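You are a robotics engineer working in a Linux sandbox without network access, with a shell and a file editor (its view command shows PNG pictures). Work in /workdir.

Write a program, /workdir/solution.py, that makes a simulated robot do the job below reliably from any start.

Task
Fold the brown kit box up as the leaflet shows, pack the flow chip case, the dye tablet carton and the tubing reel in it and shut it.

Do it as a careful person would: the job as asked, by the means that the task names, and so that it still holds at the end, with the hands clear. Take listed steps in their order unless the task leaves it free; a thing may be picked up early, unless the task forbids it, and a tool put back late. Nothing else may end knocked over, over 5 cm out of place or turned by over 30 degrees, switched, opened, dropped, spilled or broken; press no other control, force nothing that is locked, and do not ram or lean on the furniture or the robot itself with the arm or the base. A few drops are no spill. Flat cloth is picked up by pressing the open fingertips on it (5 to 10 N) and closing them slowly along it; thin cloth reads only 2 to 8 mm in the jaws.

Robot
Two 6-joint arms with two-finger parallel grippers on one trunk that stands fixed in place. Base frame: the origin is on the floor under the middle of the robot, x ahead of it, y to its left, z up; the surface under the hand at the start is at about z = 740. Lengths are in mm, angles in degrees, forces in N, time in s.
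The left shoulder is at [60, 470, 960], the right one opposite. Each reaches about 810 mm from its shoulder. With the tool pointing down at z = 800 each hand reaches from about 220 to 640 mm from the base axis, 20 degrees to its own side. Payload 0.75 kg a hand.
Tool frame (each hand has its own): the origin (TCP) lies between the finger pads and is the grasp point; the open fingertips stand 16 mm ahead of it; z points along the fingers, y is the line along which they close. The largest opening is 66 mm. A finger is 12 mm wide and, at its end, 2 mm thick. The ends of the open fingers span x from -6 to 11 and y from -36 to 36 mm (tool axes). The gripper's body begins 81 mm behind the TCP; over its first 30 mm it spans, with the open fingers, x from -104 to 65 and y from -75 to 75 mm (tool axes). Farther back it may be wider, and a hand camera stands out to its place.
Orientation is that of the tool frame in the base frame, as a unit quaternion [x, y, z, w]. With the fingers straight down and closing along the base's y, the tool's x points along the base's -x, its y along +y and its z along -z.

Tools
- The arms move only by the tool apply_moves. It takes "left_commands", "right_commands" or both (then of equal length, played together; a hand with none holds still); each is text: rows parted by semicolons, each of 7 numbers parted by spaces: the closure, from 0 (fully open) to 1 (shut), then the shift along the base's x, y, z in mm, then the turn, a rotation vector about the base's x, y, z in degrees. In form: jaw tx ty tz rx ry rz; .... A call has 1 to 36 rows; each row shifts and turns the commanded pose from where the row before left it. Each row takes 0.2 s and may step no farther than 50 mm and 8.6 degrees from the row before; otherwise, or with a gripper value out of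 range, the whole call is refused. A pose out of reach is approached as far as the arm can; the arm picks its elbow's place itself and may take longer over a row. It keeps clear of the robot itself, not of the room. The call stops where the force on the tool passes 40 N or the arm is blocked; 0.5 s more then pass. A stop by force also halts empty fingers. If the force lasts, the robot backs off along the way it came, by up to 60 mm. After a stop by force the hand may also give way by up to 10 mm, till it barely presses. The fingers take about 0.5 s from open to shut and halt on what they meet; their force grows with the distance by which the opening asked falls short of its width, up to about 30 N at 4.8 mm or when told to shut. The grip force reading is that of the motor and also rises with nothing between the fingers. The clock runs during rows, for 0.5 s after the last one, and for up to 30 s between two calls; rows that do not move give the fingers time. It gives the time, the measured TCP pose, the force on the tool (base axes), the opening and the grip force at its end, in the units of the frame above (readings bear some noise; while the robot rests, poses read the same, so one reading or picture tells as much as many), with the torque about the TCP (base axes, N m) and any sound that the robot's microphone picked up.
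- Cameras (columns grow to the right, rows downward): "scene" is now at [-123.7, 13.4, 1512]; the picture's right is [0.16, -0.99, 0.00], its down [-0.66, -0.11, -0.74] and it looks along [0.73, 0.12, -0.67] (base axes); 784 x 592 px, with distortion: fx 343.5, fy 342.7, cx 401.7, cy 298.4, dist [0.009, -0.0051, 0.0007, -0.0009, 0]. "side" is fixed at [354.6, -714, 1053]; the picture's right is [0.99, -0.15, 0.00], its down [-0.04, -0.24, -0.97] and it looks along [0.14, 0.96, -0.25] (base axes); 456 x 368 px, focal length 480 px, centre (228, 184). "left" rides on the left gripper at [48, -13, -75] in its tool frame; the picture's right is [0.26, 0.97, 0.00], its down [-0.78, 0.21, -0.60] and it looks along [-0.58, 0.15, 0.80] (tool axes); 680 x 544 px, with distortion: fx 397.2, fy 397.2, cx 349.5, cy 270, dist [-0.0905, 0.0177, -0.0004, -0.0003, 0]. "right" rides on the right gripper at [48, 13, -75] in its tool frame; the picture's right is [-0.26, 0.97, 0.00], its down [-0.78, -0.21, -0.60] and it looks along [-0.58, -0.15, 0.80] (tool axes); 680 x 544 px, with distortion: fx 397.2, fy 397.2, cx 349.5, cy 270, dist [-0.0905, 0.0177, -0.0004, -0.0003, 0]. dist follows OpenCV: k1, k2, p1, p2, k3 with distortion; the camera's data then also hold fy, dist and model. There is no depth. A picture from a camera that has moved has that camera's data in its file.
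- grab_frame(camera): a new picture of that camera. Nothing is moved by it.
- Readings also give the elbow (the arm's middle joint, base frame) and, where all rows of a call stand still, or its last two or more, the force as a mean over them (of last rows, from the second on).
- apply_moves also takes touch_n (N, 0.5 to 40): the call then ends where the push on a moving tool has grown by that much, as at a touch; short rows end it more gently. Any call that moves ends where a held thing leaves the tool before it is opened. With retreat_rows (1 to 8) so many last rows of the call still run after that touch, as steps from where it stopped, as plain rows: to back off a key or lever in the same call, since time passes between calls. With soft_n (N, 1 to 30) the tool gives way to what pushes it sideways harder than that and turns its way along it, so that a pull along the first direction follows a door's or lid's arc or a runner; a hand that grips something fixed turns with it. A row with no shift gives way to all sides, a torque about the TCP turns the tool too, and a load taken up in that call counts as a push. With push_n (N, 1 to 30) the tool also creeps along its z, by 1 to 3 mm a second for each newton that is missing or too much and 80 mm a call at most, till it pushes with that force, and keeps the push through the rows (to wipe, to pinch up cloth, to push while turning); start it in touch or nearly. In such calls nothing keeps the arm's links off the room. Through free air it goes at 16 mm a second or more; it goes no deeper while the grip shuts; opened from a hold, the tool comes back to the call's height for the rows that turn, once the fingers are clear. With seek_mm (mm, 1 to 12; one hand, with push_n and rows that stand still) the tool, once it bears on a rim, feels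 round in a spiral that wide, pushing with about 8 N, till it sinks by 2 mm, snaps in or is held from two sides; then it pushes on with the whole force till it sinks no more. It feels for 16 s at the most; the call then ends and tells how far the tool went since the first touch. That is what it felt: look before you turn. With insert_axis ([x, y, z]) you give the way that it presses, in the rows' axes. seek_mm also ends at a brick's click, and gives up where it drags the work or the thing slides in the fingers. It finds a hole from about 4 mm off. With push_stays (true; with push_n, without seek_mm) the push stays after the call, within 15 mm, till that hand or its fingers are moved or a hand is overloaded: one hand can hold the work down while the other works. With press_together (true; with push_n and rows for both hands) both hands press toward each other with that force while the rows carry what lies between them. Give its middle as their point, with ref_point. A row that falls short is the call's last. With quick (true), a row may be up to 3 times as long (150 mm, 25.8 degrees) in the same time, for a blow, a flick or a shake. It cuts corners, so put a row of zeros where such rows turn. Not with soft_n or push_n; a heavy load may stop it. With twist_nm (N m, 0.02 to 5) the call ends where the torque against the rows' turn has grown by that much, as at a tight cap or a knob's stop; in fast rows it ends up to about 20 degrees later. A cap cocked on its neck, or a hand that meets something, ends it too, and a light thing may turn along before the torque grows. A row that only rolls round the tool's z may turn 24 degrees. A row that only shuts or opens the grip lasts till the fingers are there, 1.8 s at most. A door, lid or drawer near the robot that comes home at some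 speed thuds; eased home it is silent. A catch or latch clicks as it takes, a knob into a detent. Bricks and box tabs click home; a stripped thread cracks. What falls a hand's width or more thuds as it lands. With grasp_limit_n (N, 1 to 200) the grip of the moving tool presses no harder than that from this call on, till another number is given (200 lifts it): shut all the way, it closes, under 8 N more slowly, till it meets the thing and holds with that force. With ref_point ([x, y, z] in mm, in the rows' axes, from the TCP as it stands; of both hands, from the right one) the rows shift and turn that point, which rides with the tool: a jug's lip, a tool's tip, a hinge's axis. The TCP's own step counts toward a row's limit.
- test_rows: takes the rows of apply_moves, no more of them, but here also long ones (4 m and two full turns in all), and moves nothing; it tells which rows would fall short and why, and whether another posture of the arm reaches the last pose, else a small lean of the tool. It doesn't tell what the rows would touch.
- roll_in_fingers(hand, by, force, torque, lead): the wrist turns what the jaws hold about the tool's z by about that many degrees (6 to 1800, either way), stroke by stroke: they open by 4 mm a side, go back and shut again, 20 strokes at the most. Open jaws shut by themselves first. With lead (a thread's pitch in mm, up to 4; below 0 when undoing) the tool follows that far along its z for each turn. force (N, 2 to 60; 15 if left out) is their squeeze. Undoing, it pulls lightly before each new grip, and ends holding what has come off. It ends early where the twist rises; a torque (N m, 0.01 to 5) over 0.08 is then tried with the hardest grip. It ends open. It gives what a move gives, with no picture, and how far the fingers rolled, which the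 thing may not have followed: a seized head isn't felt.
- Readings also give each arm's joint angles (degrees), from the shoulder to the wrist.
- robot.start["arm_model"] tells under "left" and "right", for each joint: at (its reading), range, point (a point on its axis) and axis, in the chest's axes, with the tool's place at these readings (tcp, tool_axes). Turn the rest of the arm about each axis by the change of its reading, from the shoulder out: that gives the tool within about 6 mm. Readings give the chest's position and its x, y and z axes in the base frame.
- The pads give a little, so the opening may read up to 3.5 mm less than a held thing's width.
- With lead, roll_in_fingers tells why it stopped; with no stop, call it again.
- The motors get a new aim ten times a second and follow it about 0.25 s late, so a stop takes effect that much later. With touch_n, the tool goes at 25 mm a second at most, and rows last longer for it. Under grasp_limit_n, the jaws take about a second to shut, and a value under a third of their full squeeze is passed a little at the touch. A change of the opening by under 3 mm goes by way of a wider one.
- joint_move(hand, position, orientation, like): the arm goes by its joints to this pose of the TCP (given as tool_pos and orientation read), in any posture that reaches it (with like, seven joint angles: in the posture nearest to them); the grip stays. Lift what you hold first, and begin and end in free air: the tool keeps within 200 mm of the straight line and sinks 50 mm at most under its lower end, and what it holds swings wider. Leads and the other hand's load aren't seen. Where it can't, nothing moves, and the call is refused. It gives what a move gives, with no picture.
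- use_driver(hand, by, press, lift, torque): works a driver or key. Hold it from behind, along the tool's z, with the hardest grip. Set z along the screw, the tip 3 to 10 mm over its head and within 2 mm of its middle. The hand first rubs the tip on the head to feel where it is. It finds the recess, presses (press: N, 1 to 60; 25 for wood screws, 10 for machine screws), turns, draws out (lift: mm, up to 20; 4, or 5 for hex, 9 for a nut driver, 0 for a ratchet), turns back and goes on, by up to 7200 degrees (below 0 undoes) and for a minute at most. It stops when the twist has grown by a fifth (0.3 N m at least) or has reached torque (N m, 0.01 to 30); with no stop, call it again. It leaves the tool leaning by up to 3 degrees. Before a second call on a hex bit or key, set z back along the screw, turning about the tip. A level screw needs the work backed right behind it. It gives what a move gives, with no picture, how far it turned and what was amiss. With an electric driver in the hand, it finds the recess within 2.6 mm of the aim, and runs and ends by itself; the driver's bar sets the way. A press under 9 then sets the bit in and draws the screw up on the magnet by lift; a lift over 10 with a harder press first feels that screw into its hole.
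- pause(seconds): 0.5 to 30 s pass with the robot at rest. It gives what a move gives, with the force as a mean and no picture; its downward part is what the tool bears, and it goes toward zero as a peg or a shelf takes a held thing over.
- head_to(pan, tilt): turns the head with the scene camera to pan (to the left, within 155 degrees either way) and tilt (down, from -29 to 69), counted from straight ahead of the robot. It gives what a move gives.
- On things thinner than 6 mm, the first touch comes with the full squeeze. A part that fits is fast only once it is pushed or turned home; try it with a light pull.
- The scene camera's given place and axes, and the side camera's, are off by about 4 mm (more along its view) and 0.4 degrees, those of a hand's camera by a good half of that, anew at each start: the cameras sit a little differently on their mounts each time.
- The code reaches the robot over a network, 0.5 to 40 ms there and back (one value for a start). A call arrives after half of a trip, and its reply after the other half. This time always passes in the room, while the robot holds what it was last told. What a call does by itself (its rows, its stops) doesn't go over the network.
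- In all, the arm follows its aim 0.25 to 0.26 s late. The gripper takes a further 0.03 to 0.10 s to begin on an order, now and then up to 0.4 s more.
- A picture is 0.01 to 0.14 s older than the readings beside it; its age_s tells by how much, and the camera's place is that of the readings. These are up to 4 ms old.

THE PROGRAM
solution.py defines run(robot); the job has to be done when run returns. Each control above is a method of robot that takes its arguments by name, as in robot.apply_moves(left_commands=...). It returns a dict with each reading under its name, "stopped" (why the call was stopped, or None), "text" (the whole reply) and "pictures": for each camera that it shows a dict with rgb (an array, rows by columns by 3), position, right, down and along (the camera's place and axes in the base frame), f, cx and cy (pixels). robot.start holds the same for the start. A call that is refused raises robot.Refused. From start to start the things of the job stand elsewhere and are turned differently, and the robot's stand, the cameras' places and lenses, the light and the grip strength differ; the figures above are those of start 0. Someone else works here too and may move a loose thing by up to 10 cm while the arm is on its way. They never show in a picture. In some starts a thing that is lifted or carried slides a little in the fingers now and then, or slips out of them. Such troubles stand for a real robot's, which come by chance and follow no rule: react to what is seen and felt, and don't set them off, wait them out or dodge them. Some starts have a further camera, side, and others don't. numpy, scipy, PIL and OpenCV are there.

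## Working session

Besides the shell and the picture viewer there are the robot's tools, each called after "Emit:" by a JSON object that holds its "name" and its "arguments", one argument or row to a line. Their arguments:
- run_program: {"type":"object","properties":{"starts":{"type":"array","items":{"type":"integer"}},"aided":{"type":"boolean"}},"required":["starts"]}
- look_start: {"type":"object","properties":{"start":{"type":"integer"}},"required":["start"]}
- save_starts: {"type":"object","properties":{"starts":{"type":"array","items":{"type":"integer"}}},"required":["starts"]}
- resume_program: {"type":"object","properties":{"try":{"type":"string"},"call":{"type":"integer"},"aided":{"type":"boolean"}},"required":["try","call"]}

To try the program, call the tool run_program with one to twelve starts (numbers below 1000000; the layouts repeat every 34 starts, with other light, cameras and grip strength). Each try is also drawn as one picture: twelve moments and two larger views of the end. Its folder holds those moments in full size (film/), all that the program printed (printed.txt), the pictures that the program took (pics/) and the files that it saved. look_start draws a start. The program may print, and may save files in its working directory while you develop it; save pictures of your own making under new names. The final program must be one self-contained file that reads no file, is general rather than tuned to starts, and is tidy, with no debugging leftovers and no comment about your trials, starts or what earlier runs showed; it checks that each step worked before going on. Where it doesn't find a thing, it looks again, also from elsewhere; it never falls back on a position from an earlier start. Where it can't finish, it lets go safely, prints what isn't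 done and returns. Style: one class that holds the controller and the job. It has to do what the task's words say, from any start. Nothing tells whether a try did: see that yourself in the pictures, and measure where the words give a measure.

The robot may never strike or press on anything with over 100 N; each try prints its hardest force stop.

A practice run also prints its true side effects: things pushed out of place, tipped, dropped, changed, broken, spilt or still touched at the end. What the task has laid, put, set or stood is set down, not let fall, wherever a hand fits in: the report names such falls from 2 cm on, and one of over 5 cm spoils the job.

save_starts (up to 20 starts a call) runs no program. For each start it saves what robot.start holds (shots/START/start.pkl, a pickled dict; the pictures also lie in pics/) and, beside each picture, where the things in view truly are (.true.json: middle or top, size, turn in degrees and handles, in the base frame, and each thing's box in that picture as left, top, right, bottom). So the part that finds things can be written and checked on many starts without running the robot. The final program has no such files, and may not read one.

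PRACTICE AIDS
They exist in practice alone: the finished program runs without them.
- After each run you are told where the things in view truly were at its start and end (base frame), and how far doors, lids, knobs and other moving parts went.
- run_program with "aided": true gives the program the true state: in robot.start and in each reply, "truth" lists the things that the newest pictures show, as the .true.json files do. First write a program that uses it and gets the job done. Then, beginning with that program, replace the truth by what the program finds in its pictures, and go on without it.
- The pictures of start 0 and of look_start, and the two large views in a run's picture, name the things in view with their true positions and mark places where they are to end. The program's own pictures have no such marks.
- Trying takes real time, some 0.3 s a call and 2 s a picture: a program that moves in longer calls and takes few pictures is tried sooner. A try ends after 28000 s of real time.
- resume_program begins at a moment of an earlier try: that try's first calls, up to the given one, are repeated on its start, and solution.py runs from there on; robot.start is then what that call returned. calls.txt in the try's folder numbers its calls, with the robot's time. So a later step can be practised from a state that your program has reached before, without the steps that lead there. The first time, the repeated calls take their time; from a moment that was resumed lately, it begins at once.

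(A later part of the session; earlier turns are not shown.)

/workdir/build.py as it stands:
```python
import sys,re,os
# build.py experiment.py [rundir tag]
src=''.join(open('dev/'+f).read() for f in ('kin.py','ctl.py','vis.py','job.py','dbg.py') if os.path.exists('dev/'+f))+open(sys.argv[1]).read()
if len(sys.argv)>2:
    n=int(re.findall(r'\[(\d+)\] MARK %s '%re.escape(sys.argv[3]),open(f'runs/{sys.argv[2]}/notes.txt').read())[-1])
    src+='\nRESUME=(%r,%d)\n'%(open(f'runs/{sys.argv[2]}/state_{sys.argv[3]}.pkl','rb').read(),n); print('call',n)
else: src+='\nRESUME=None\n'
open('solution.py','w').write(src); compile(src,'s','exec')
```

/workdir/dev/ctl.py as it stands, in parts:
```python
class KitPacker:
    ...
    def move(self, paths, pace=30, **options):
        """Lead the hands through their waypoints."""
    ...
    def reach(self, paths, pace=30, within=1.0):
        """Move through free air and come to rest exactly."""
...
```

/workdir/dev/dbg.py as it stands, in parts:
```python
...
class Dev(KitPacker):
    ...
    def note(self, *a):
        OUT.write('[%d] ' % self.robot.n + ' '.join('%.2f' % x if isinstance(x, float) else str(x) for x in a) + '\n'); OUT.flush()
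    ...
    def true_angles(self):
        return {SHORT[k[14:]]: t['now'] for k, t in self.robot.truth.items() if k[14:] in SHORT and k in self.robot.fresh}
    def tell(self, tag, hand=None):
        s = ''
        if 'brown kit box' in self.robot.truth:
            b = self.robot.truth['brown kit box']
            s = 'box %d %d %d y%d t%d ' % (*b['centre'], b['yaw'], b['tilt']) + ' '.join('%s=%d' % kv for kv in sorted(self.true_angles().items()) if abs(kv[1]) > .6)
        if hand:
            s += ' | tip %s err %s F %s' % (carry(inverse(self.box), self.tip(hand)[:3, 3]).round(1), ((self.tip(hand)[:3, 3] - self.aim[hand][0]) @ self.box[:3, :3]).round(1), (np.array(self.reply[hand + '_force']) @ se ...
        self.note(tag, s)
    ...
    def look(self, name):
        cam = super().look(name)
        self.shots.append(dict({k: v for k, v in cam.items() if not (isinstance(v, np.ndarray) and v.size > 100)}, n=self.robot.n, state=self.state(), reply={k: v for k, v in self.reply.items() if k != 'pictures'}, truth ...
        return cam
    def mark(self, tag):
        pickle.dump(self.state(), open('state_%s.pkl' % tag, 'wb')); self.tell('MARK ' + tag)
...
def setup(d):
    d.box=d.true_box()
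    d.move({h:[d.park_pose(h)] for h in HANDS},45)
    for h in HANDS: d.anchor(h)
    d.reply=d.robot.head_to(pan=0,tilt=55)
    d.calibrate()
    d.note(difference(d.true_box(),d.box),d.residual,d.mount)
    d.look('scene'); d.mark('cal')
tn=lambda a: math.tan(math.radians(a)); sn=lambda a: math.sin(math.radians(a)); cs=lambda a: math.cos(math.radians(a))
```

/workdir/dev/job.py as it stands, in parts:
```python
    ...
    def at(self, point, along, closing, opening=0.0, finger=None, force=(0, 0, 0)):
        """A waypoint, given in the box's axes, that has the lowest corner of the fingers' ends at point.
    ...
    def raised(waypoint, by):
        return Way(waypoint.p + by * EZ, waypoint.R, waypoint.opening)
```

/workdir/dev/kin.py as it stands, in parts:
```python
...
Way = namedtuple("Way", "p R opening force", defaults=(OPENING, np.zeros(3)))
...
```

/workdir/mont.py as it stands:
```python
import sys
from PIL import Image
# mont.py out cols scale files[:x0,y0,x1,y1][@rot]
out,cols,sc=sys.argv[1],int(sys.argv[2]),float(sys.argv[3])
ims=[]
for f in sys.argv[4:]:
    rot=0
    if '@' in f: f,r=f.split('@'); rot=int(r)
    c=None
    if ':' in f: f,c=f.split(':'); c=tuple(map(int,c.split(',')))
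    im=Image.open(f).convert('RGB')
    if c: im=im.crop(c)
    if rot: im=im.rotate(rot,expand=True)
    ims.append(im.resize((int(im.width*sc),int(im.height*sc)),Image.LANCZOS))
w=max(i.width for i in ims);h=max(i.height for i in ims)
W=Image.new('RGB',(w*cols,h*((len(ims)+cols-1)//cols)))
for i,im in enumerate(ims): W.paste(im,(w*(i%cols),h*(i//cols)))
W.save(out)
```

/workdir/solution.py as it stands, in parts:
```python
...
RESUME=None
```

```bash
cd /workdir && cat dev/ctl.py dev/vis.py
```

```text
class KitPacker:
    """Controller of the two arms, and the job."""

    def __init__(self, robot):
        self.robot = robot
        self.reply = robot.start
        self.offset = {h: np.zeros(6) for h in HANDS}
        self.stand = {h: np.eye(4) for h in HANDS}
        self.mount = {h: np.zeros(6) for h in HANDS + ("scene",)}
        self.lead = {h: LEAD.copy() for h in HANDS}
        self.lags = {h: [] for h in HANDS}
        self.command, self.aim, self.posture, self.way, self.trim = {}, {}, {}, {}, {}
        for hand in HANDS:
            self.take_over(hand, self.reply[hand + "_opening"])
        self.box = np.eye(4)

    # ------------------------------------------------------------------ arms

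    def read_pose(self, hand):
        return pose(Rotation.from_quat(self.reply[hand + "_orientation"]).as_matrix(), self.reply[hand + "_tool_pos"])

    def read_angles(self, hand):
        s = -SIDE[hand]
        told = np.delete(self.reply[hand + "_joint angles"], 2) * [s, 1, 1, s, 1, s]
        finer = arm_angles(hand, self.read_pose(hand), told)
        return finer if finer is not None and np.abs(finer - told).max() < 2 else told

    def tip(self, hand, q=None):
        """The calibrated frame midway between the ends of the fingers."""
        q = self.read_angles(hand) if q is None else q
        return self.stand[hand] @ arm_frames(hand, q + self.offset[hand])[-1] @ pose(p=TIP)

    def take_over(self, hand, opening):
        """Go on from where the hand is."""
        T = self.tip(hand)
        self.command[hand], self.posture[hand] = self.read_pose(hand), self.read_angles(hand)
        self.aim[hand] = Way(T[:3, 3], T[:3, :3], opening)
        self.way[hand], self.trim[hand] = np.zeros(6), np.zeros(6)

    def solve(self, hand, way, like=None):
        """Motor angles for a waypoint, or None."""
        like = (0, 0, 0, 0, 90, 0) if like is None else like + self.offset[hand]
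        q = arm_angles(hand, inverse(self.stand[hand]) @ pose(way.R, way.p - way.R @ TIP), like)
        if q is None:
            return None
        q = q - self.offset[hand]
        return q if np.all(q > JOINT_RANGE[0]) and np.all(q < JOINT_RANGE[1]) else None

    @staticmethod
    def flatten(hand, way):
        """A waypoint as numbers to blend; its axes become a lean and a twist counted from the arm's heading."""
        axis = np.cross(-EZ, way.R[:, 2])
        lean = axis * math.degrees(math.atan2(np.linalg.norm(axis), -way.R[2, 2])) / max(np.linalg.norm(axis), 1e-9)
        upright = from_rotvec(-lean) @ way.R @ DOWN
        wrist = way.p - way.R @ (TIP + WRIST_TO_TCP * EZ) - SHOULDER[hand]
        heading = math.degrees(math.atan2(wrist[1], wrist[0]))
        twist = heading + wrap(math.degrees(math.atan2(upright[1, 0], upright[0, 0])) - heading)
        return np.array([*way.p, lean[0], lean[1], twist, way.opening, *way.force])

    def rows(self, paths, pace):
        """Cut the hands' paths into rows of at most pace mm that are played together."""
        rows = {h: [] for h in paths}
        for k in range(max(map(len, paths.values()))):
            ends, count = {}, 1
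            for hand, path in paths.items():
                whole = [self.aim[hand]] + list(path)
                a, b = ends[hand] = [self.flatten(hand, whole[min(i, len(path))]) for i in (k, k + 1)]
                count = max(count, np.linalg.norm((b - a)[:3]) / pace, abs(b - a)[6] / 22,
                            np.linalg.norm((b - a)[3:6]) / min(7.0, 1 + pace / 2), np.linalg.norm((b - a)[7:]) / 6)
            for hand, (a, b) in ends.items():
                for x in np.linspace(a, b, math.ceil(count - 1e-6) + 1)[1:]:
                    rows[hand].append(Way(x[:3], from_rotvec([x[3], x[4], 0]) @ turn(EZ, x[5]) @ DOWN, x[6], x[7:]))
        return rows

    def plan(self, paths, pace=30):
        """The commanded poses for these paths, or None if the arms cannot follow them.

        Each motor is aimed beyond its goal by what friction, the arm's weight and the force asked take up."""
        plans = {}
        for hand, rows in self.rows(paths, pace).items():
            q, sense, plans[hand] = self.posture[hand], self.way[hand], []
            for way in rows:
                goal = self.solve(hand, way, q)
                if goal is None or np.abs(goal - q).max() > 25:
                    return None
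                goal = goal + self.trim[hand]
                q, sense = goal, np.clip(sense + (goal - q) / 0.05, -1, 1)
                weight, push = joint_torques(q, way.force)
                lead = (self.lead[hand] * [0.8 * sense, weight, np.ones(6)]).sum(0) + push / STIFFNESS
                plans[hand].append((arm_frames(hand, q + lead)[-1], way, q, sense))
        return plans

    def move(self, paths, pace=30, **options):
        """Lead the hands through their waypoints."""
        plans = self.plan(paths, pace)
        if plans is None:
            raise RuntimeError(f"no reach to {[np.round(path[-1].p).tolist() for path in paths.values()]}")
        for first in range(0, max(map(len, plans.values())), 36):
            texts = {}
            for hand, plan in plans.items():
                lines = []
                for T, way, q, sense in plan[first:first + 36]:
                    before = self.command[hand]
                    shift, spin = T[:3, 3] - before[:3, 3], rotvec(T[:3, :3] @ before[:3, :3].T)
                    shift *= 49.9 / max(np.linalg.norm(shift), 49.9)
                    spin *= 8.5 / max(np.linalg.norm(spin), 8.5)
                    row = np.round([1 - np.clip(way.opening, 0, OPENING) / OPENING, *shift, *spin], 3)
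                    lines.append(" ".join(f"{v:.3f}" for v in row))
                    self.command[hand] = pose(from_rotvec(row[4:]) @ before[:3, :3], before[:3, 3] + row[1:4])
                    self.aim[hand], self.posture[hand], self.way[hand] = way, q, sense
                texts[hand + "_commands"] = "; ".join(lines)
            self.reply = self.robot.apply_moves(**texts, **options)
            if self.reply["stopped"] or "out of reach" in self.reply["text"]:
                for hand in plans:
                    self.take_over(hand, self.aim[hand].opening)
                raise RuntimeError("a move ended early: " + (self.reply["stopped"] or " ".join(
                    line for line in self.reply["text"].splitlines() if "out of reach" in line)))

    def learn_lag(self, hand):
        """Refit the lead to what the motors, at rest in free air, have lagged behind their commands."""
        q, before = self.read_angles(hand), self.lead[hand].copy()
        causes = [self.way[hand], joint_torques(q)[0], np.ones(6)]
        self.lags[hand].append(causes + [arm_angles(hand, self.command[hand], q) - q])
        seen = np.array(self.lags[hand][-40:])
        for i in range(6):
            A, prior = seen[:, :3, i], np.diag((0.2 / LEAD_SPREAD[:, i]) ** 2)
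            self.lead[hand][:, i] = np.linalg.solve(A.T @ A + prior, A.T @ seen[:, 3, i] + prior @ LEAD[:, i])
        self.lead[hand][0] = np.maximum(self.lead[hand][0], 0)
        change = ((before - self.lead[hand]) * causes).sum(0)
        self.trim[hand], self.posture[hand] = self.trim[hand] + change, self.posture[hand] + change

    def settle(self, hands, within=1.0, tries=3):
        """Trim the commands till the hands are where they are meant to be."""
        for _ in range(tries):
            off = [h for h in hands if np.linalg.norm(self.tip(h)[:3, 3] - self.aim[h].p) > within]
            if not off:
                return
            for hand in off:
                miss = self.posture[hand] - self.trim[hand] - self.read_angles(hand)
                self.trim[hand] = np.clip(self.trim[hand] + 0.85 * miss, -2.5, 2.5)
            self.move({h: [self.aim[h]] for h in off})

    def reach(self, paths, pace=30, within=1.0):
        """Move through free air and come to rest exactly."""
        for hand in paths:
            self.trim[hand] = np.zeros(6)
        self.move({h: list(path) + [path[-1]] for h, path in paths.items()}, pace)
        for hand in paths:
            self.learn_lag(hand)
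        self.settle(list(paths), within)

    def park_pose(self, hand):
        return Way(np.array([370.0, SIDE[hand] * 420, 1000]), DOWN)

    def anchor(self, hand):
        """Give the hand, in free air, an absolute command, so that later rows count from a known pose."""
        T = arm_frames(hand, self.posture[hand])[-1]
        self.reply = self.robot.joint_move(hand=hand, position=T[:3, 3].tolist(),
                                           orientation=Rotation.from_matrix(T[:3, :3]).as_quat().tolist())
        self.command[hand], self.way[hand] = T, np.zeros(6)

    # ------------------------------------------------------------------ cameras

    def look(self, name):
        """A new picture, with its camera's calibrated pose as T."""
        cam = dict(self.robot.grab_frame(camera=name)["pictures"][name], name=name)
        U, _, V = np.linalg.svd(np.column_stack([cam["right"], cam["down"], cam["along"]]))
        cam["given"] = pose(U @ V, cam["position"])
        cam.setdefault("fy", cam["f"])
        cam["dist"] = np.asarray(cam.get("dist", np.zeros(5)), float)
        if name in HANDS:
            cam["angles"] = self.read_angles(name)
            cam["given"] = inverse(self.read_pose(name)) @ cam["given"]
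        cam["T"] = self.camera_pose(cam, self.offset, self.stand, self.mount)
        return self.prepare(cam)

    @staticmethod
    def prepare(cam):
        """Add the smoothed picture, its warmth (red less blue) and the mask of what is not the black robot."""
        cam["smooth"] = cv2.GaussianBlur(cam["rgb"].astype(np.float32), (0, 0), 0.8)
        cam["warmth"] = cam["smooth"][..., 0] - cam["smooth"][..., 2]
        light = cam["smooth"].max(-1)
        bright = (light > 0.5 * np.percentile(light, 75)).astype(np.uint8)
        bright = cv2.morphologyEx(bright, cv2.MORPH_CLOSE, np.ones((9, 9)))
        cam["free"] = cv2.erode(bright, np.ones((7, 7)), borderValue=0)
        return cam

    @staticmethod
    def camera_pose(cam, offset, stand, mount):
        name = cam["name"]
        carrier = stand[name] @ arm_frames(name, cam["angles"] + offset[name])[-1] if name in HANDS else np.eye(4)
        return nudged(carrier @ cam["given"], mount.get(name, np.zeros(6)))

    @staticmethod
    def sample(image, pixels):
        pixels = pixels.astype(np.float32)
        return cv2.remap(image, pixels[..., 0], pixels[..., 1], cv2.INTER_LINEAR, borderValue=0)

    def outline_matches(self, cam, box, reach):
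        """Points of the flat blank's outline, the card edges found near them and the normals, in pixels."""
        points, outward = [], []
        for a, b in zip(OUTLINE, np.roll(OUTLINE, -1, 0)):
            d = unit(b - a)
            for t in np.arange(3, np.linalg.norm(b - a) - 2.9, 4):
                points.append([*(a + d * t), CARD])
                outward.append([d[1], -d[0], 0])
        points, outward = np.array(points), np.array(outward)
        at = project(cam, carry(box, points))
        tangent = project(cam, carry(box, points + np.cross(EZ, outward))) - at
        normal = tangent[:, ::-1] * [-1, 1] / (np.linalg.norm(tangent, axis=1, keepdims=True) + 1e-9)
        shifts = np.arange(-reach - 2, reach + 2.01, 0.5)
        line = at[:, None] + shifts[:, None] * normal[:, None]
        warmth, free = self.sample(cam["warmth"], line), self.sample(cam["free"], line)
        drop = (warmth[:, :-4] - warmth[:, 4:]) * free[:, 2:-2]
        k = drop[:, 1:-1].argmax(1) + 1
        a, b, c = (drop[np.arange(len(k)), k + i] for i in (-1, 0, 1))
        shift = shifts[k + 2] + 0.25 * (a - c) / np.minimum(a - 2 * b + c, -1e-6)
        good = (b > 12) & (a <= b) & (c <= b) & (a > 0) & (c > 0)
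        return points[good], (at + shift[:, None] * normal)[good], normal[good]

    def fit_camera(self, cam, reaches):
        """Move the camera till the blank's outline fits; gives the matches that then agree."""
        for reach in reaches:
            points, found, normal = self.outline_matches(cam, self.box, reach)
            if len(points) < 40:
                return None

            def misses(x):
                return ((project({**cam, "T": nudged(cam["T"], x)}, carry(self.box, points)) - found) * normal).sum(1)

            x = least_squares(lambda x: np.append(misses(x), x * 0.15), np.zeros(6), loss="cauchy",
                              f_scale=reach / 6, max_nfev=20).x
            agree = np.abs(misses(x)) < 0.6
            cam = {**cam, "T": nudged(cam["T"], x)}
        return (points[agree], found[agree], normal[agree]) if agree.mean() > 0.75 and agree.sum() > 70 else None

    def adjust(self, views, errors, box):
        """Fit the arms' and cameras' errors and the blank's place, counted from box, to the views of the blank."""

        def split(x):
            stand = {h: pose(from_rotvec([*e[3:], 0]), SHOULDER[h] + e[:3]) @ pose(p=-SHOULDER[h])
                     for h, e in zip(HANDS, x[12:22].reshape(2, 5))}
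            return (dict(zip(HANDS, x[:12].reshape(2, 6))), stand,
                    dict(zip(HANDS + ("scene",), x[22:40].reshape(3, 6))), nudged(box, [*x[40:43], 0, 0, x[43]]))

        def misses(x):
            offset, stand, mount, blank = split(x)
            parts = [x / ERROR_SPREAD]
            for cam, (points, found, normal) in views:
                T = self.camera_pose(cam, offset, stand, mount)
                parts.append(((project({**cam, "T": T}, carry(blank, points)) - found) * normal).sum(1) / 1.5)
            return np.concatenate(parts)

        fit = least_squares(misses, errors, method="lm", max_nfev=6 * len(errors))
        self.offset, self.stand, self.mount, self.box = split(fit.x)
        for hand in HANDS:
            T = self.tip(hand, self.posture[hand] - self.trim[hand])
            self.aim[hand] = Way(T[:3, 3], T[:3, :3])
        self.residual = 1.5 * np.sqrt(np.mean(fit.fun[len(errors):] ** 2))
        return fit.x

    def viewpoint(self, hand, target, R, distance):
        """The waypoint from which the hand's camera has the target just beyond the fingertips."""
        eye, gaze = R @ ([48, -13 * SIDE[hand], -75] - TIP), R @ unit([-0.42, 0.11 * SIDE[hand], 0.9])
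        return Way(target - distance * gaze - eye, R)

    def next_viewpoint(self, hand, taken, rng):
        """A viewpoint over the blank, within easy reach, that is most unlike the postures taken."""
        best, score = None, -1
        for _ in range(120):
            R = from_rotvec([*rng.uniform(-32, 32, 2), 0]) @ turn(EZ, rng.uniform(-180, 180)) @ DOWN
            target = carry(self.box, [0, rng.uniform(-40, 130), 0])
            view = self.viewpoint(hand, target, R, rng.uniform(230, 320))
            p, q = view.p, self.solve(hand, view)
            body = p - 120 * R[:, 2]
            if (q is None or q[2] < 30 or q[4] < 25 or p[2] < TABLE_Z + 70 or unit(target - p)[2] > -0.72
                    or not 270 < body[0] < self.box[0, 3] + 70 or p[0] < 250 or SIDE[hand] * body[1] < -120):
                continue
            novelty = min([np.linalg.norm((q - t) * [1, 1.5, 1.5, 1, 1, 0.5]) for t in taken] + [-abs(q[5]) + 400])
            if novelty > score and self.plan({hand: [view]}, 45):
                best, score = view, novelty
        return best

    def calibrate(self):
        """Look at the flat blank from several postures to learn where the fingers truly are."""
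        scene = self.look("scene")
        views = [(scene, self.fit_camera(scene, (8, 4, 2)))]
        rng, errors, box = np.random.default_rng(0), 0 * ERROR_SPREAD, self.box
        for hand in HANDS:
            taken = []
            while len(taken) < 12 and sum(cam["name"] == hand for cam, _ in views) < 7:
                self.reach({hand: [self.next_viewpoint(hand, taken, rng)] * 2}, 45, within=50)
                taken.append(self.posture[hand])
                cam = self.look(hand)
                matches = self.fit_camera(cam, (45, 30, 15, 8, 4, 3))
                if matches:
                    views.append((cam, matches))
                    errors = self.adjust(views, errors, box)
            self.move({hand: [self.park_pose(hand)]}, 45)
```

```bash
cd /workdir && cat dev/job.py dev/dbg.py e3.py; ls runs
```

```text
    # ------------------------------------------------------------------ poses at the box

    def at(self, point, along, closing, opening=0.0, finger=None, force=(0, 0, 0)):
        """A waypoint, given in the box's axes, that has the lowest corner of the fingers' ends at point.

        With finger (a direction) it is the inner face of the finger on that side that lies there."""
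        R = facing(along, closing)
        p = np.array(point, float)
        if finger is not None:
            p -= R[:, 1] * np.sign(R[:, 1] @ finger) * opening / 2
        p[2] += abs(R[2, 0]) * TIP_WIDTH / 2 + abs(R[2, 1]) * TIP_THICKNESS
        return Way(carry(self.box, p), self.box[:3, :3] @ R, opening, self.box[:3, :3] @ force)

    @staticmethod
    def raised(waypoint, by):
        return Way(waypoint.p + by * EZ, waypoint.R, waypoint.opening)


np.set_printoptions(precision=2, suppress=True, linewidth=200)
SHORT = {'right side':'side+','left side':'side-','right front ear':'fear+','left front ear':'fear-','right back ear':'bear+','left back ear':'bear-','front wall':'front','wall top':'top','inner wall':'inner','back wall':'back','lid':'lid','lid flap':'flap','right lid wing':'wing+','left lid wing':'wing-'}
class Spy:
    def __init__(self, robot):
        self.r = robot; self.start = robot.start; self.n = 0; self.log = []; self.truth = {}; self.npic = 0
        self.eat(robot.start)
    def eat(self, r):
        self.fresh = [t['name'] for t in r.get('truth', [])]
        for t in r.get('truth', []): self.truth[t['name']] = t
    def __getattr__(self, k):
        def f(**kw):
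            self.n += 1
            r = getattr(self.r, k)(**kw); self.eat(r)
            self.log.append((k, kw, {a: b for a, b in r.items() if a != 'pictures'}))
            for l in r['text'].splitlines():
                if 'sound' in l or 'heard' in l or 'microphone' in l: OUT.write('[%d] %s\n' % (self.n, l))
            return r
        return f
OUT = open('notes.txt', 'w')
class Dev(KitPacker):
    def __init__(self, robot):
        super().__init__(Spy(robot)); self.robot.Refused = robot.Refused; self.shots = []
    def note(self, *a):
        OUT.write('[%d] ' % self.robot.n + ' '.join('%.2f' % x if isinstance(x, float) else str(x) for x in a) + '\n'); OUT.flush()
    def true_box(self):
        b = self.robot.truth['brown kit box']; return pose(turn(EZ, b['yaw']), [*b['centre'][:2], TABLE_Z])
    def true_angles(self):
        return {SHORT[k[14:]]: t['now'] for k, t in self.robot.truth.items() if k[14:] in SHORT and k in self.robot.fresh}
    def tell(self, tag, hand=None):
        s = ''
        if 'brown kit box' in self.robot.truth:
            b = self.robot.truth['brown kit box']
            s = 'box %d %d %d y%d t%d ' % (*b['centre'], b['yaw'], b['tilt']) + ' '.join('%s=%d' % kv for kv in sorted(self.true_angles().items()) if abs(kv[1]) > .6)
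        if hand:
            s += ' | tip %s err %s F %s' % (carry(inverse(self.box), self.tip(hand)[:3, 3]).round(1), ((self.tip(hand)[:3, 3] - self.aim[hand][0]) @ self.box[:3, :3]).round(1), (np.array(self.reply[hand + '_force']) @ self.box[:3, :3]).round(1))
        self.note(tag, s)
    def state(self):
        return pickle.loads(pickle.dumps({k: v for k, v in self.__dict__.items() if k not in ('robot', 'shots', 'reply')}))
    def look(self, name):
        cam = super().look(name)
        self.shots.append(dict({k: v for k, v in cam.items() if not (isinstance(v, np.ndarray) and v.size > 100)}, n=self.robot.n, state=self.state(), reply={k: v for k, v in self.reply.items() if k != 'pictures'}, truth={k: self.robot.truth[k] for k in self.robot.fresh}))
        return cam
    def mark(self, tag):
        pickle.dump(self.state(), open('state_%s.pkl' % tag, 'wb')); self.tell('MARK ' + tag)
    def restore(self, blob, n):
        self.__dict__.update(pickle.loads(blob)); self.robot.n = n
    def finish(self):
        pickle.dump((self.shots, self.robot.log), open('log.pkl', 'wb'))
def run(robot):
    d = Dev(robot)
    try:
        if RESUME: d.restore(*RESUME)
        experiment(d)
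    except Exception:
        import traceback; d.note(traceback.format_exc()[-900:]); print('EXCEPTION')
    d.finish()
def setup(d):
    d.box=d.true_box()
    d.move({h:[d.park_pose(h)] for h in HANDS},45)
    for h in HANDS: d.anchor(h)
    d.reply=d.robot.head_to(pan=0,tilt=55)
    d.calibrate()
    d.note(difference(d.true_box(),d.box),d.residual,d.mount)
    d.look('scene'); d.mark('cal')
tn=lambda a: math.tan(math.radians(a)); sn=lambda a: math.sin(math.radians(a)); cs=lambda a: math.cos(math.radians(a))
def experiment(d):
    if not RESUME: setup(d)
    # A: friction lift of the far side
    H=lambda f:d.at((-45,35,3),(-tn(15),-tn(35),-1),(1,0,0),force=(0,0,-f))
    W=lambda u,z,f=(0,0,0): d.at((u,-45,z),(tn(10),tn(35),-1),(-1,0,0),50,finger=(-1,0,0),force=f)
    d.reach({'right':[d.raised(H(0),100),d.raised(H(0),8)]}); d.tell('above','right')
    d.move({'right':[H(0)]},4); d.tell('touch','right')
    d.move({'right':[H(15)]},4); d.tell('hold','right')
    d.reach({'left':[W(-138,100),W(-138,6)]}); d.tell('above','left')
    d.look('side')
    d.move({'left':[W(-138,-1),W(-138,-1,(0,0,-2))]},3); d.tell('down','left')
    d.move({'left':[W(-132.7,-1,(0,0,-2)),W(-132.7,-1,(6,0,-1))]},3); d.tell('in','left')
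    d.look('left'); d.look('side')
    for a in (3,6,10,15,20,30,40,50):
        d.move({'left':[W(-81.5-51.2*cs(a),51.2*sn(a)-1,(6*cs(a),0,-3*sn(a)))]},3); d.tell('a%d'%a,'left')
    d.look('left');d.look('side')
    d.move({'left':[W(-150,45)]},8); d.tell('off','left')
    d.reply=d.robot.pause(seconds=3); d.tell('wait')
    d.move({'left':[W(-150,120),d.park_pose('left')],'right':[H(0),d.raised(H(0),100)]},30); d.look('scene'); d.mark('A')
    # B: pinch on the near side
    def P(a,op,f,dz=0,span=60):
        y=np.array([cs(a),0,sn(a)]); R=facing(np.cross(EY,y),y)
        return Way(carry(d.box,np.array([74,20,3+dz])+y*span/2),d.box[:3,:3]@R,op,np.array([0,0,-f]))
    d.reach({'right':[P(-2.3,64,0,60,64),P(-2.3,64,0,6,64)]}); d.tell('above','right')
    d.move({'right':[P(-2.3,64,0,0,64),P(-2.3,64,10,0,64)]},3); d.tell('press','right')
    d.move({'right':[P(-2.3,45,10,0,59)]*5},3,grasp_limit_n=6); d.tell('shut','right'); d.note(d.reply['right_opening'],d.reply['right_finger_force'])
    d.look('right'); d.look('side')
    for a in (5,10,20,30,40,50):
        d.move({'right':[P(a,45,10,0,59-a/20)]},3); d.tell('b%d'%a,'right'); d.note(d.reply['right_opening'])
    d.look('right'); d.look('side')
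    d.move({'right':[P(50,66,10,0,66),P(50,66,0,0,66),P(50,66,0,40,66)]},5); d.tell('off','right')
    d.reply=d.robot.pause(seconds=3); d.look('side'); d.mark('B')
003_start0
004_start0
005_start2
005_start8
006_start26
007_start2
008_start2
009_start2
```

```bash
cd /workdir && python3 - <<'E'
s=open('dev/dbg.py').read()
s=s.replace("""        return pickle.loads(pickle.dumps({k: v for k, v in self.__dict__.items() if k not in ('robot', 'shots', 'reply')}))""",
"""        s = {k: v for k, v in self.__dict__.items() if k not in ('robot', 'shots', 'reply')}
        s['aim'] = {h: tuple(w) for h, w in self.aim.items()}
        return pickle.loads(pickle.dumps(s))""")
s=s.replace("""self.__dict__.update(pickle.loads(blob)); self.robot.n = n""","""self.__dict__.update(pickle.loads(blob)); self.robot.n = n
        self.aim = {h: Way(*w) for h, w in self.aim.items()}""")
open('dev/dbg.py','w').write(s)
E
python3 build.py e3.py; ls start0/pics; ls runs/008_start2 runs/008_start2/pics | head -60
```

```text
000_left.json
000_left.png
000_right.json
000_right.png
000_scene.json
000_scene.png
000_side.json
000_side.png
runs/008_start2:
calls.txt
film
film.png
log.pkl
notes.txt
pics
printed.txt
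solution.py
state_cal.pkl
state_edge.pkl

runs/008_start2/pics:
000_left.json
000_left.png
000_right.json
000_right.png
000_scene.json
000_scene.png
000_side.json
000_side.png
005_scene.json
005_scene.png
007_left.json
007_left.png
010_left.json
010_left.png
013_left.json
013_left.png
016_left.json
016_left.png
020_left.json
020_left.png
024_left.json
024_left.png
026_left.json
026_left.png
030_right.json
030_right.png
033_right.json
033_right.png
037_right.json
037_right.png
041_right.json
041_right.png
045_right.json
045_right.png
048_right.json
048_right.png
052_right.json
052_right.png
055_scene.json
055_scene.png
069_scene.json
069_scene.png
070_side.json
070_side.png
075_left.json
075_left.png
076_right.json
```

Emit:
{"name": "run_program", "arguments": {
  "starts": [2],
  "aided": true
}}

```text
start 2: the program ran to its end; ended at 165 s after 79 calls; force stops 0; side effects: kitbox is still touched; picture: runs/010_start2/film.png
truly, at the start (base frame, mm): brown kit box middle [409.0, 7.0, 741.0], turned -174.0 degrees; flow chip case middle [539.0, 295.0, 749.0], turned 75.0 degrees; brown kit box inside top [409.0, 6.0, 743.0], turned -174.0 degrees; dye tablet carton middle [351.0, 259.0, 749.0], turned 76.0 degrees; tubing reel middle [324.0, -370.0, 749.0], turned -8.0 degrees; brown kit box right back ear middle [312.0, -105.0, 741.0], turned to 0.0 degrees (shut 90.0, open 0.0); brown kit box right lid wing middle [333.0, -204.0, 741.0], turned to 0.0 degrees (shut 90.0, open 0.0); brown kit box back wall middle [419.0, -95.0, 741.0], turned to -0.0 degrees (shut 90.0, open 0.0); brown kit box lid middle [429.0, -191.0, 741.0], turned to 0.0 degrees (shut 90.0, open 0.0); brown kit box right side middle [302.0, -4.0, 741.0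], turned to -0.0 degrees (shut 90.0, open 0.0); brown kit box inner wall middle [393.0, 166.0, 741.0], turned to -0.0 degrees (shut 90.0, open 0.0); brown kit box lid flap middle [438.0, -283.0, 741.0], turned to 0.0 degrees (shut 90.0, open 0.0); brown kit box wall top middle [395.0, 138.0, 741.0], turned to -0.0 degrees (shut 90.0, open 0.0); brown kit box left back ear middle [525.0, -83.0, 741.0], turned to 0.0 degrees (shut 90.0, open 0.0); brown kit box left lid wing middle [525.0, -185.0, 741.0], turned to 0.0 degrees (shut 90.0, open 0.0); brown kit box front wall middle [398.0, 109.0, 741.0], turned to -0.0 degrees (shut 90.0, open 0.0)
truly, at the end (base frame, mm): brown kit box middle [407.0, 8.0, 741.0], turned -174.0 degrees; flow chip case middle [539.0, 295.0, 749.0], turned 75.0 degrees; brown kit box inside top [407.0, 7.0, 743.0], turned -174.0 degrees; dye tablet carton middle [351.0, 259.0, 749.0], turned 76.0 degrees; tubing reel middle [324.0, -370.0, 749.0], turned -8.0 degrees; brown kit box right side middle [300.0, -4.0, 742.0], turned to 0.3 degrees (shut 90.0, open 0.0); brown kit box right back ear middle [312.0, -105.0, 742.0], turned to 0.0 degrees (shut 90.0, open 0.0); brown kit box right front ear middle [289.0, 98.0, 742.0], turned to -0.0 degrees (shut 90.0, open 0.0); brown kit box back wall middle [418.0, -93.0, 741.0], turned to 0.0 degrees (shut 90.0, open 0.0); brown kit box front wall middle [395.0, 110.0, 742.0], turned to 0.0 degrees (shut 90.0, open 0.0); brown kit box wall top middle [392.0, 139.0, 742.0], turned to 0.0 degrees (shut 90.0, open 0.0); brown kit box right lid wing middle [333.0, -204.0, 742.0], turned to 0.0 degrees (shut 90.0, open 0.0); brown kit box left side middle [513.0, 20.0, 742.0], turned to 0.1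 degrees (shut 90.0, open 0.0); brown kit box inner wall middle [389.0, 167.0, 742.0], turned to 0.0 degrees (shut 90.0, open 0.0); brown kit box lid middle [429.0, -190.0, 742.0], turned to -0.0 degrees (shut 90.0, open 0.0); brown kit box left back ear middle [524.0, -81.0, 742.0], turned to 0.1 degrees (shut 90.0, open 0.0)
truly, parts that move: brown kit box right back ear turns from 90 (shut) to 0 (open) degrees: 0 at the start, 0 to 0 on the way, 0 at the end; brown kit box right lid wing turns from 90 (shut) to 0 (open) degrees: 0 at the start, 0 to 0 on the way, 0 at the end; brown kit box back wall turns from 90 (shut) to 0 (open) degrees: -0 at the start, -0 to 0.1 on the way, 0 at the end; brown kit box lid turns from 90 (shut) to 0 (open) degrees: 0 at the start, -0.1 to 0 on the way, -0 at the end; brown kit box right side turns from 90 (shut) to 0 (open) degrees: -0 at the start, -0 to 0.6 on the way, 0.3 at the end; brown kit box inner wall turns from 90 (shut) to 0 (open) degrees: -0 at the start, -0 to -0 on the way, 0 at the end; brown kit box lid flap turns from 90 (shut) to 0 (open) degrees: 0 at the start, 0 to 0 on the way, 0 at the end; brown kit box wall top turns from 90 (shut) to 0 (open) degrees: -0 at the start, -0 to -0 on the way, 0 at the end
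EXCEPTION
```

View /workdir/start0/pics/000_scene.png

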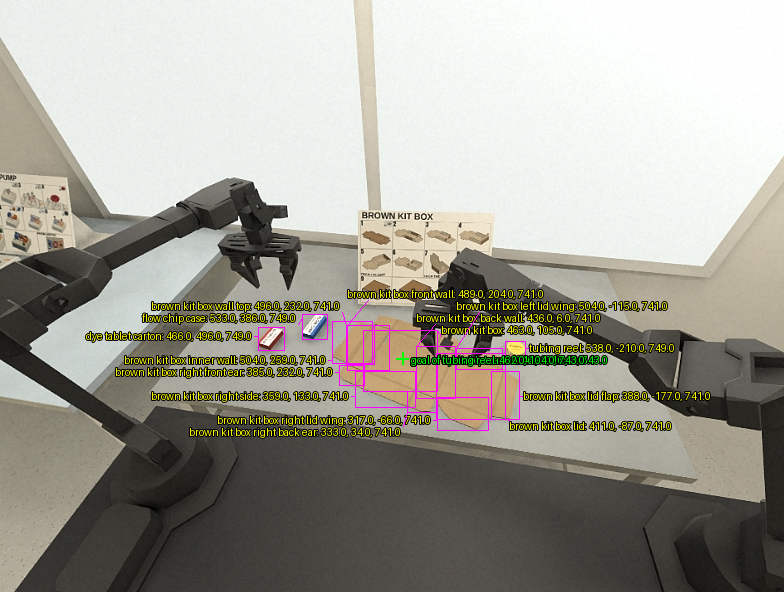

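```bash
cd /workdir && cat runs/010_start2/notes.txt; ls runs/010_start2/pics | grep png | tail -12
```

```text
[41] [ 0.19 -1.93  0.41  0.    0.   -0.06] 0.20 {'left': array([ 0.05,  1.65,  3.07, -0.  , -0.05, -0.04]), 'right': array([ 0.29,  1.29,  2.98, -0.05, -0.06, -0.09]), 'scene': array([-2.01, -1.5 , -6.94,  0.06, -0.31, -0.21])}
[42] MARK cal box 409 7 741 y-174 t0 
[45] above box 409 7 741 y-174 t0  | tip [-45.   34.8  13.3] err [-0.  -0.2 -0.7] F [-1.  -1.4 -0.7]
[46] touch box 409 7 741 y-174 t0  | tip [-44.2  35.    7.6] err [ 0.8 -0.   1.5] F [2.7 1.7 2.2]
[47] hold box 409 8 741 y-174 t0  | tip [-45.   34.1   6.5] err [-0.  -0.9  0.5] F [ 1.4  3.2 16.7]
[48] above box 409 8 741 y-174 t0  | tip [-113.4  -47.5   11.9] err [-0.1 -0.4  0. ] F [ 3.2 -1.8  1.5]
[50] down box 409 8 741 y-174 t0  | tip [-114.3  -46.9    6.6] err [-1.1  0.1  1.7] F [ 2.7 -2.9  4.6]
[51] in box 409 8 741 y-174 t0  | tip [-108.8  -48.5    7. ] err [-0.8 -1.5  2.1] F [-6.7  0.6  1.9]
[54] a3 box 409 9 741 y-174 t0  | tip [-108.2  -49.5    7.1] err [-0.3 -2.4 -0.5] F [-7.8  1.5 -0.5]
[55] a6 box 409 9 741 y-174 t0  | tip [-107.5  -50.1    6.9] err [ 0.2 -3.1 -3.3] F [-8.4  2.2 -2.2]
[56] a10 box 408 9 741 y-174 t0  | tip [-107.1  -50.4    7.8] err [ 0.1 -3.4 -6. ] F [-9.8  1.7 -1.6]
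[57] a15 box 408 9 741 y-174 t0  | tip [-93.9 -44.2  10.5] err [12.4  2.9 -7.6] F [-4.1  1.5 -0.4]
[58] a20 box 408 9 741 y-174 t0  | tip [-86.7 -41.8  12.7] err [18.2  5.3 -9.7] F [-2.9  2.1 -2.1]
[59] a30 box 408 9 741 y-174 t0  | tip [-85.  -42.5  20.9] err [16.1  4.6 -9.6] F [-2.4  2.  -1.4]
[60] a40 box 408 9 741 y-174 t0  | tip [-81.  -44.1  26.2] err [ 15.    3.  -11.6] F [-3.7  1.8 -1.1]
[61] a50 box 408 9 741 y-174 t0  | tip [-78.  -45.8  32.4] err [ 11.7   1.2 -11.7] F [-3.7  2.8 -1.8]
[64] off box 408 9 741 y-174 t0  | tip [-124.1  -46.7   51.2] err [1.2 0.3 0.3] F [ 4.4 -2.6  0.6]
[65] wait box 408 9 741 y-174 t0 
[67] MARK A box 408 8 741 y-174 t0 
[71] above box 408 8 741 y-174 t0  | tip [105.4  18.2  10.2] err [-0.5 -1.8  2.5] F [-3.1 -1.9 -0.9]
[72] press box 408 8 741 y-174 t0  | tip [105.8  22.6   1.9] err [-0.2  2.6  0.2] F [ 0.2 -1.2  6.6]
[73] shut box 407 8 741 y-174 t0  | tip [105.5  22.8   2.2] err [2.1 2.8 0.4] F [2.1 0.8 6. ]
[73] 56.20 3.60
[76] b5 box 406 8 741 y-173 t0  | tip [103.6  23.    5.3] err [ 0.3  3.  -0.2] F [0.5 0.6 2.2]
[76] 46.70
[77] b10 box 405 8 741 y-173 t0  | tip [103.3  23.3   7.4] err [ 0.5  3.3 -0.7] F [3.2 2.3 3.7]
[77] 45.20
[78] b20 box 405 7 741 y-173 t0  | tip [102.4  23.2  11.5] err [ 1.1  3.2 -1.4] F [2.5 3.9 2.2]
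[78] 45.20
[79] b30 box 407 8 741 y-174 t0  | tip [99.3 22.5 15.3] err [ 0.4  2.5 -2.1] F [4.6 3.5 2.8]
[79] 45.20
[79] Traceback (most recent call last):
  File "solution.py", line 527, in run
    experiment(d)
    ~~~~~~~~~~^^^
  File "solution.py", line 568, in experiment
    d.move({'right':[P(a,45,10,0,59-a/20)]},3); d.tell('b%d'%a,'right'); d.note(d.reply['right_opening'])
    ~~~~~~^^^^^^^^^^^^^^^^^^^^^^^^^^^^^^^^^^^^
  File "solution.py", line 250, in move
    raise RuntimeError(f"no reach to {[np.round(path[-1].p).tolist() for path in paths.values()]}")
RuntimeError: no reach to [[315.0, -21.0, 762.0]]

045_right.png
048_right.png
052_right.png
055_scene.png
063_side.png
067_left.png
068_side.png
078_left.png
079_side.png
084_scene.png
091_right.png
092_side.png
```

```bash
cd /workdir && P=runs/010_start2/pics; python3 mont.py /tmp/m.png 2 1 $P/067_left.png $P/091_right.png $P/068_side.png $P/092_side.png
```

```text
(no output)
```

View /tmp/m.png

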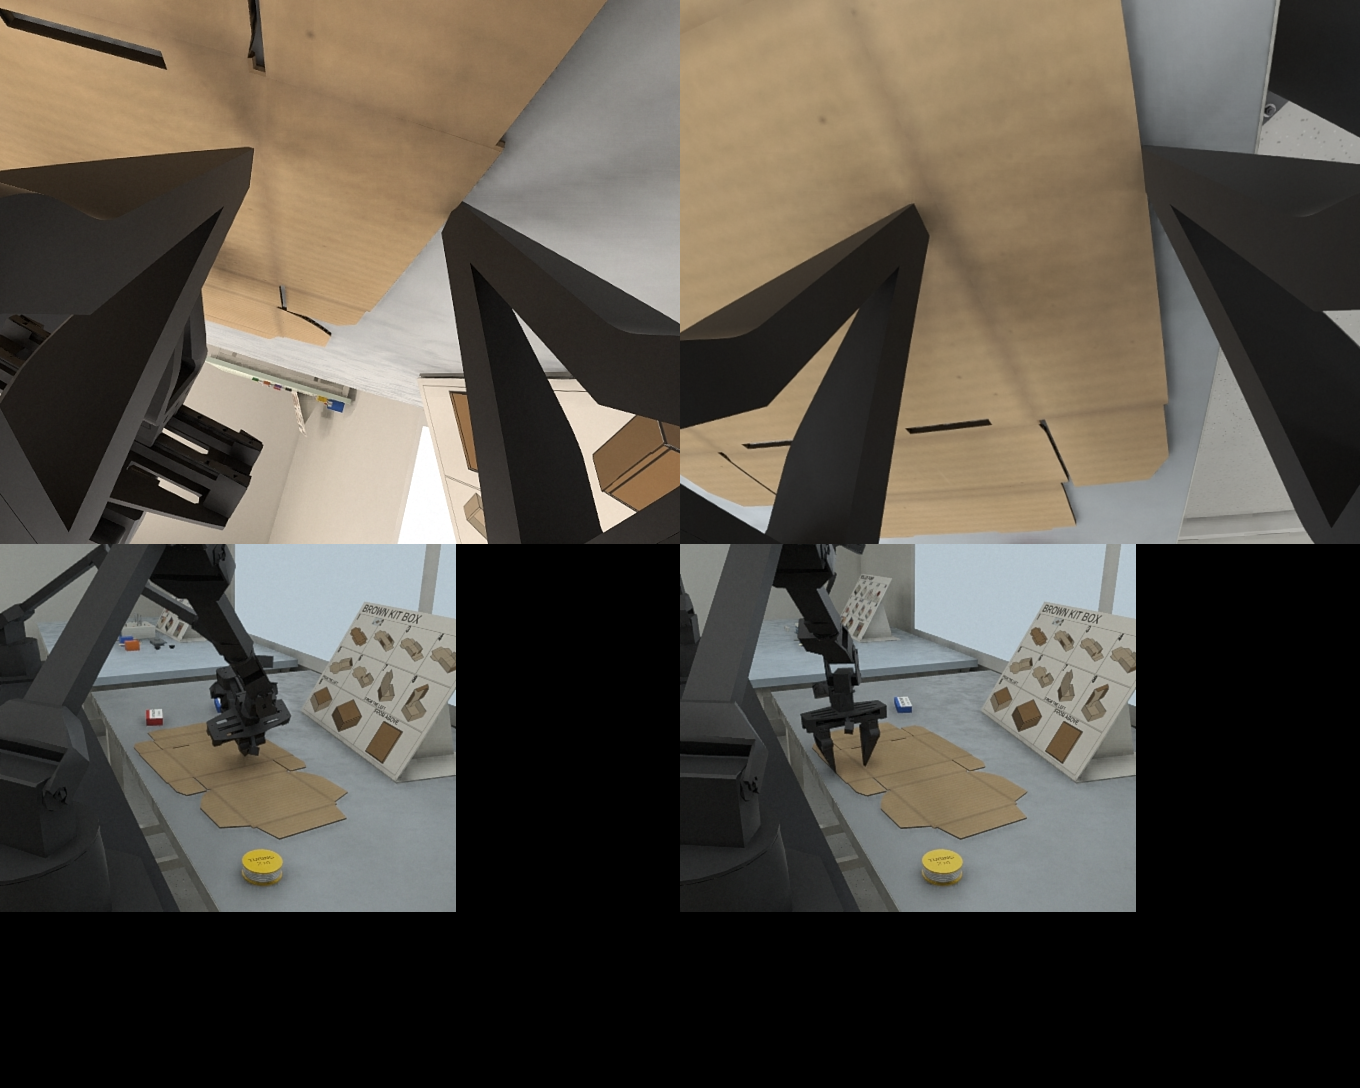

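```bash
cd /workdir && sed -i "s/' '.join('%s=%d' % kv for kv in sorted(self.true_angles().items()) if abs(kv\[1\]) > .6)/' '.join('%s=%.1f' % kv for kv in sorted(self.true_angles().items()) if abs(kv[1]) > .25)/" dev/dbg.py && cat > e4.py <<'E'
def experiment(d):
    if not RESUME: setup(d)
    H=lambda f:d.at((0,-105,3),(-tn(20),-tn(40),-1),(1,0,0),force=(0,0,-f))
    d.reach({'right':[d.raised(H(0),100),d.raised(H(0),8)]}); d.tell('above','right')
    d.move({'right':[H(0),H(22)]},4); d.tell('hold','right')
    first=True
    for tilt,F,pace,op in ((25,10,3,0),(25,10,15,0),(10,10,15,0),(40,10,8,0),(20,10,8,40)):
        W=lambda v,z,f=(0,0,0): d.at((0,v,z),(0,tn(tilt),-1),(0,-1,0),op,finger=(0,-1,0),force=f)
        d.note('tilt',tilt,F,pace,op)
        d.reach({'left':[W(-192,50),W(-192,6)]},within=2); d.tell('above','left')
        d.move({'left':[W(-192,-1),W(-192,-1,(0,0,-2))]},3); d.tell('down','left')
        d.move({'left':[W(-184,-1,(0,0,-2)),W(-184,-1,(0,4,-1))]},3); d.tell('in4','left')
        d.move({'left':[W(-184,-1,(0,F,-1))]},3); d.tell('in','left')
        d.look('left')
        if pace==3:
            for z in (1,3,5,7,9,12):
                d.move({'left':[W(-184,z,(0,F,0))]},pace); d.tell('up%d'%z,'left')
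        else:
            d.move({'left':[W(-184,15,(0,F,0))]},pace); d.tell('up','left')
        if abs(d.true_angles().get('inner',0))+abs(d.true_angles().get('top',0))>5:
            d.look('left'); d.mark('lift'); break
        d.move({'left':[W(-184,30)]},10)
E
python3 build.py e4.py 010_start2 cal; sed -n 40,45p runs/010_start2/calls.txt | cut -c1-150
```

```text
call 42
40 112.3 s grab_frame
41 119.2 s apply_moves
42 119.3 s grab_frame
43 123.9 s apply_moves
44 124.6 s apply_moves
45 125.3 s apply_moves
```

Emit:
{"name": "resume_program", "arguments": {
  "try": "010_start2",
  "call": 42,
  "aided": true
}}

```text
start 2: the program ran to its end; ended at 148 s after 25 calls; force stops 0; side effects: kitbox front is still touched; kitbox inner is still touched; picture: runs/011_start2/film.png
truly, at the start (base frame, mm): brown kit box middle [409.0, 7.0, 741.0], turned -174.0 degrees; flow chip case middle [539.0, 295.0, 749.0], turned 75.0 degrees; brown kit box inside top [409.0, 6.0, 743.0], turned -174.0 degrees; dye tablet carton middle [351.0, 259.0, 749.0], turned 76.0 degrees; tubing reel middle [324.0, -370.0, 749.0], turned -8.0 degrees; brown kit box right back ear middle [312.0, -105.0, 741.0], turned to 0.0 degrees (shut 90.0, open 0.0); brown kit box right lid wing middle [333.0, -204.0, 741.0], turned to 0.0 degrees (shut 90.0, open 0.0); brown kit box back wall middle [419.0, -95.0, 741.0], turned to -0.0 degrees (shut 90.0, open 0.0); brown kit box lid middle [429.0, -191.0, 741.0], turned to 0.0 degrees (shut 90.0, open 0.0); brown kit box right side middle [302.0, -4.0, 741.0], turned to -0.0 degrees (shut 90.0, open 0.0); brown kit box inner wall middle [393.0, 166.0, 741.0], turned to -0.0 degrees (shut 90.0, open 0.0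); brown kit box lid flap middle [438.0, -283.0, 741.0], turned to 0.0 degrees (shut 90.0, open 0.0); brown kit box wall top middle [395.0, 138.0, 741.0], turned to -0.0 degrees (shut 90.0, open 0.0); brown kit box left back ear middle [525.0, -83.0, 741.0], turned to 0.0 degrees (shut 90.0, open 0.0); brown kit box left lid wing middle [525.0, -185.0, 741.0], turned to 0.0 degrees (shut 90.0, open 0.0); brown kit box front wall middle [398.0, 109.0, 741.0], turned to -0.0 degrees (shut 90.0, open 0.0)
truly, at the end (base frame, mm): brown kit box middle [409.0, 7.0, 742.0], turned -174.0 degrees; flow chip case middle [539.0, 295.0, 749.0], turned 75.0 degrees; brown kit box inside top [409.0, 6.0, 743.0], turned -174.0 degrees; dye tablet carton middle [351.0, 259.0, 749.0], turned 76.0 degrees; tubing reel middle [324.0, -370.0, 749.0], turned -8.0 degrees; brown kit box front wall middle [399.0, 109.0, 741.0], turned to -0.0 degrees (shut 90.0, open 0.0); brown kit box inner wall middle [393.0, 164.0, 752.0], turned to 10.0 degrees (shut 90.0, open 0.0); brown kit box wall top middle [396.0, 138.0, 742.0], turned to 11.3 degrees (shut 90.0, open 0.0); brown kit box right front ear middle [292.0, 99.0, 741.0], turned to 0.0 degrees (shut 90.0, open 0.0); brown kit box left front ear middle [505.0, 120.0, 741.0], turned to 0.0 degrees (shut 90.0, open 0.0); brown kit box right side middle [302.0, -3.0, 742.0], turned to 0.0 degrees (shut 90.0, open 0.0); brown kit box left side middle [515.0, 18.0, 742.0], turned to 0.0 degrees (shut 90.0, open 0.0); brown kit box back wall middle [419.0, -94.0, 742.0], turned to -0.1 degrees (shut 90.0, open 0.0); brown kit box right back ear middle [312.0, -105.0, 742.0], turned to -0.0 degrees (shut 90.0, open 0.0); brown kit box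 left back ear middle [525.0, -83.0, 742.0], turned to -0.0 degrees (shut 90.0, open 0.0); brown kit box lid middle [429.0, -191.0, 742.0], turned to 0.0 degrees (shut 90.0, open 0.0)
truly, parts that move: brown kit box right back ear turns from 90 (shut) to 0 (open) degrees: 0 at the start, 0 to 0 on the way, -0 at the end; brown kit box right lid wing turns from 90 (shut) to 0 (open) degrees: 0 at the start, 0 to 0 on the way, 0 at the end; brown kit box back wall turns from 90 (shut) to 0 (open) degrees: -0 at the start, -0.1 to -0 on the way, -0.1 at the end; brown kit box lid turns from 90 (shut) to 0 (open) degrees: 0 at the start, 0 to 0 on the way, 0 at the end; brown kit box right side turns from 90 (shut) to 0 (open) degrees: -0 at the start, -0 to -0 on the way, 0 at the end; brown kit box inner wall turns from 90 (shut) to 0 (open) degrees: -0 at the start, -0.1 to 10 on the way, 10 at the end; brown kit box lid flap turns from 90 (shut) to 0 (open) degrees: 0 at the start, 0 to 0 on the way, 0 at the end; brown kit box wall top turns from 90 (shut) to 0 (open) degrees: -0 at the start, -0 to 11.3 on the way, 11.3 at the end
```

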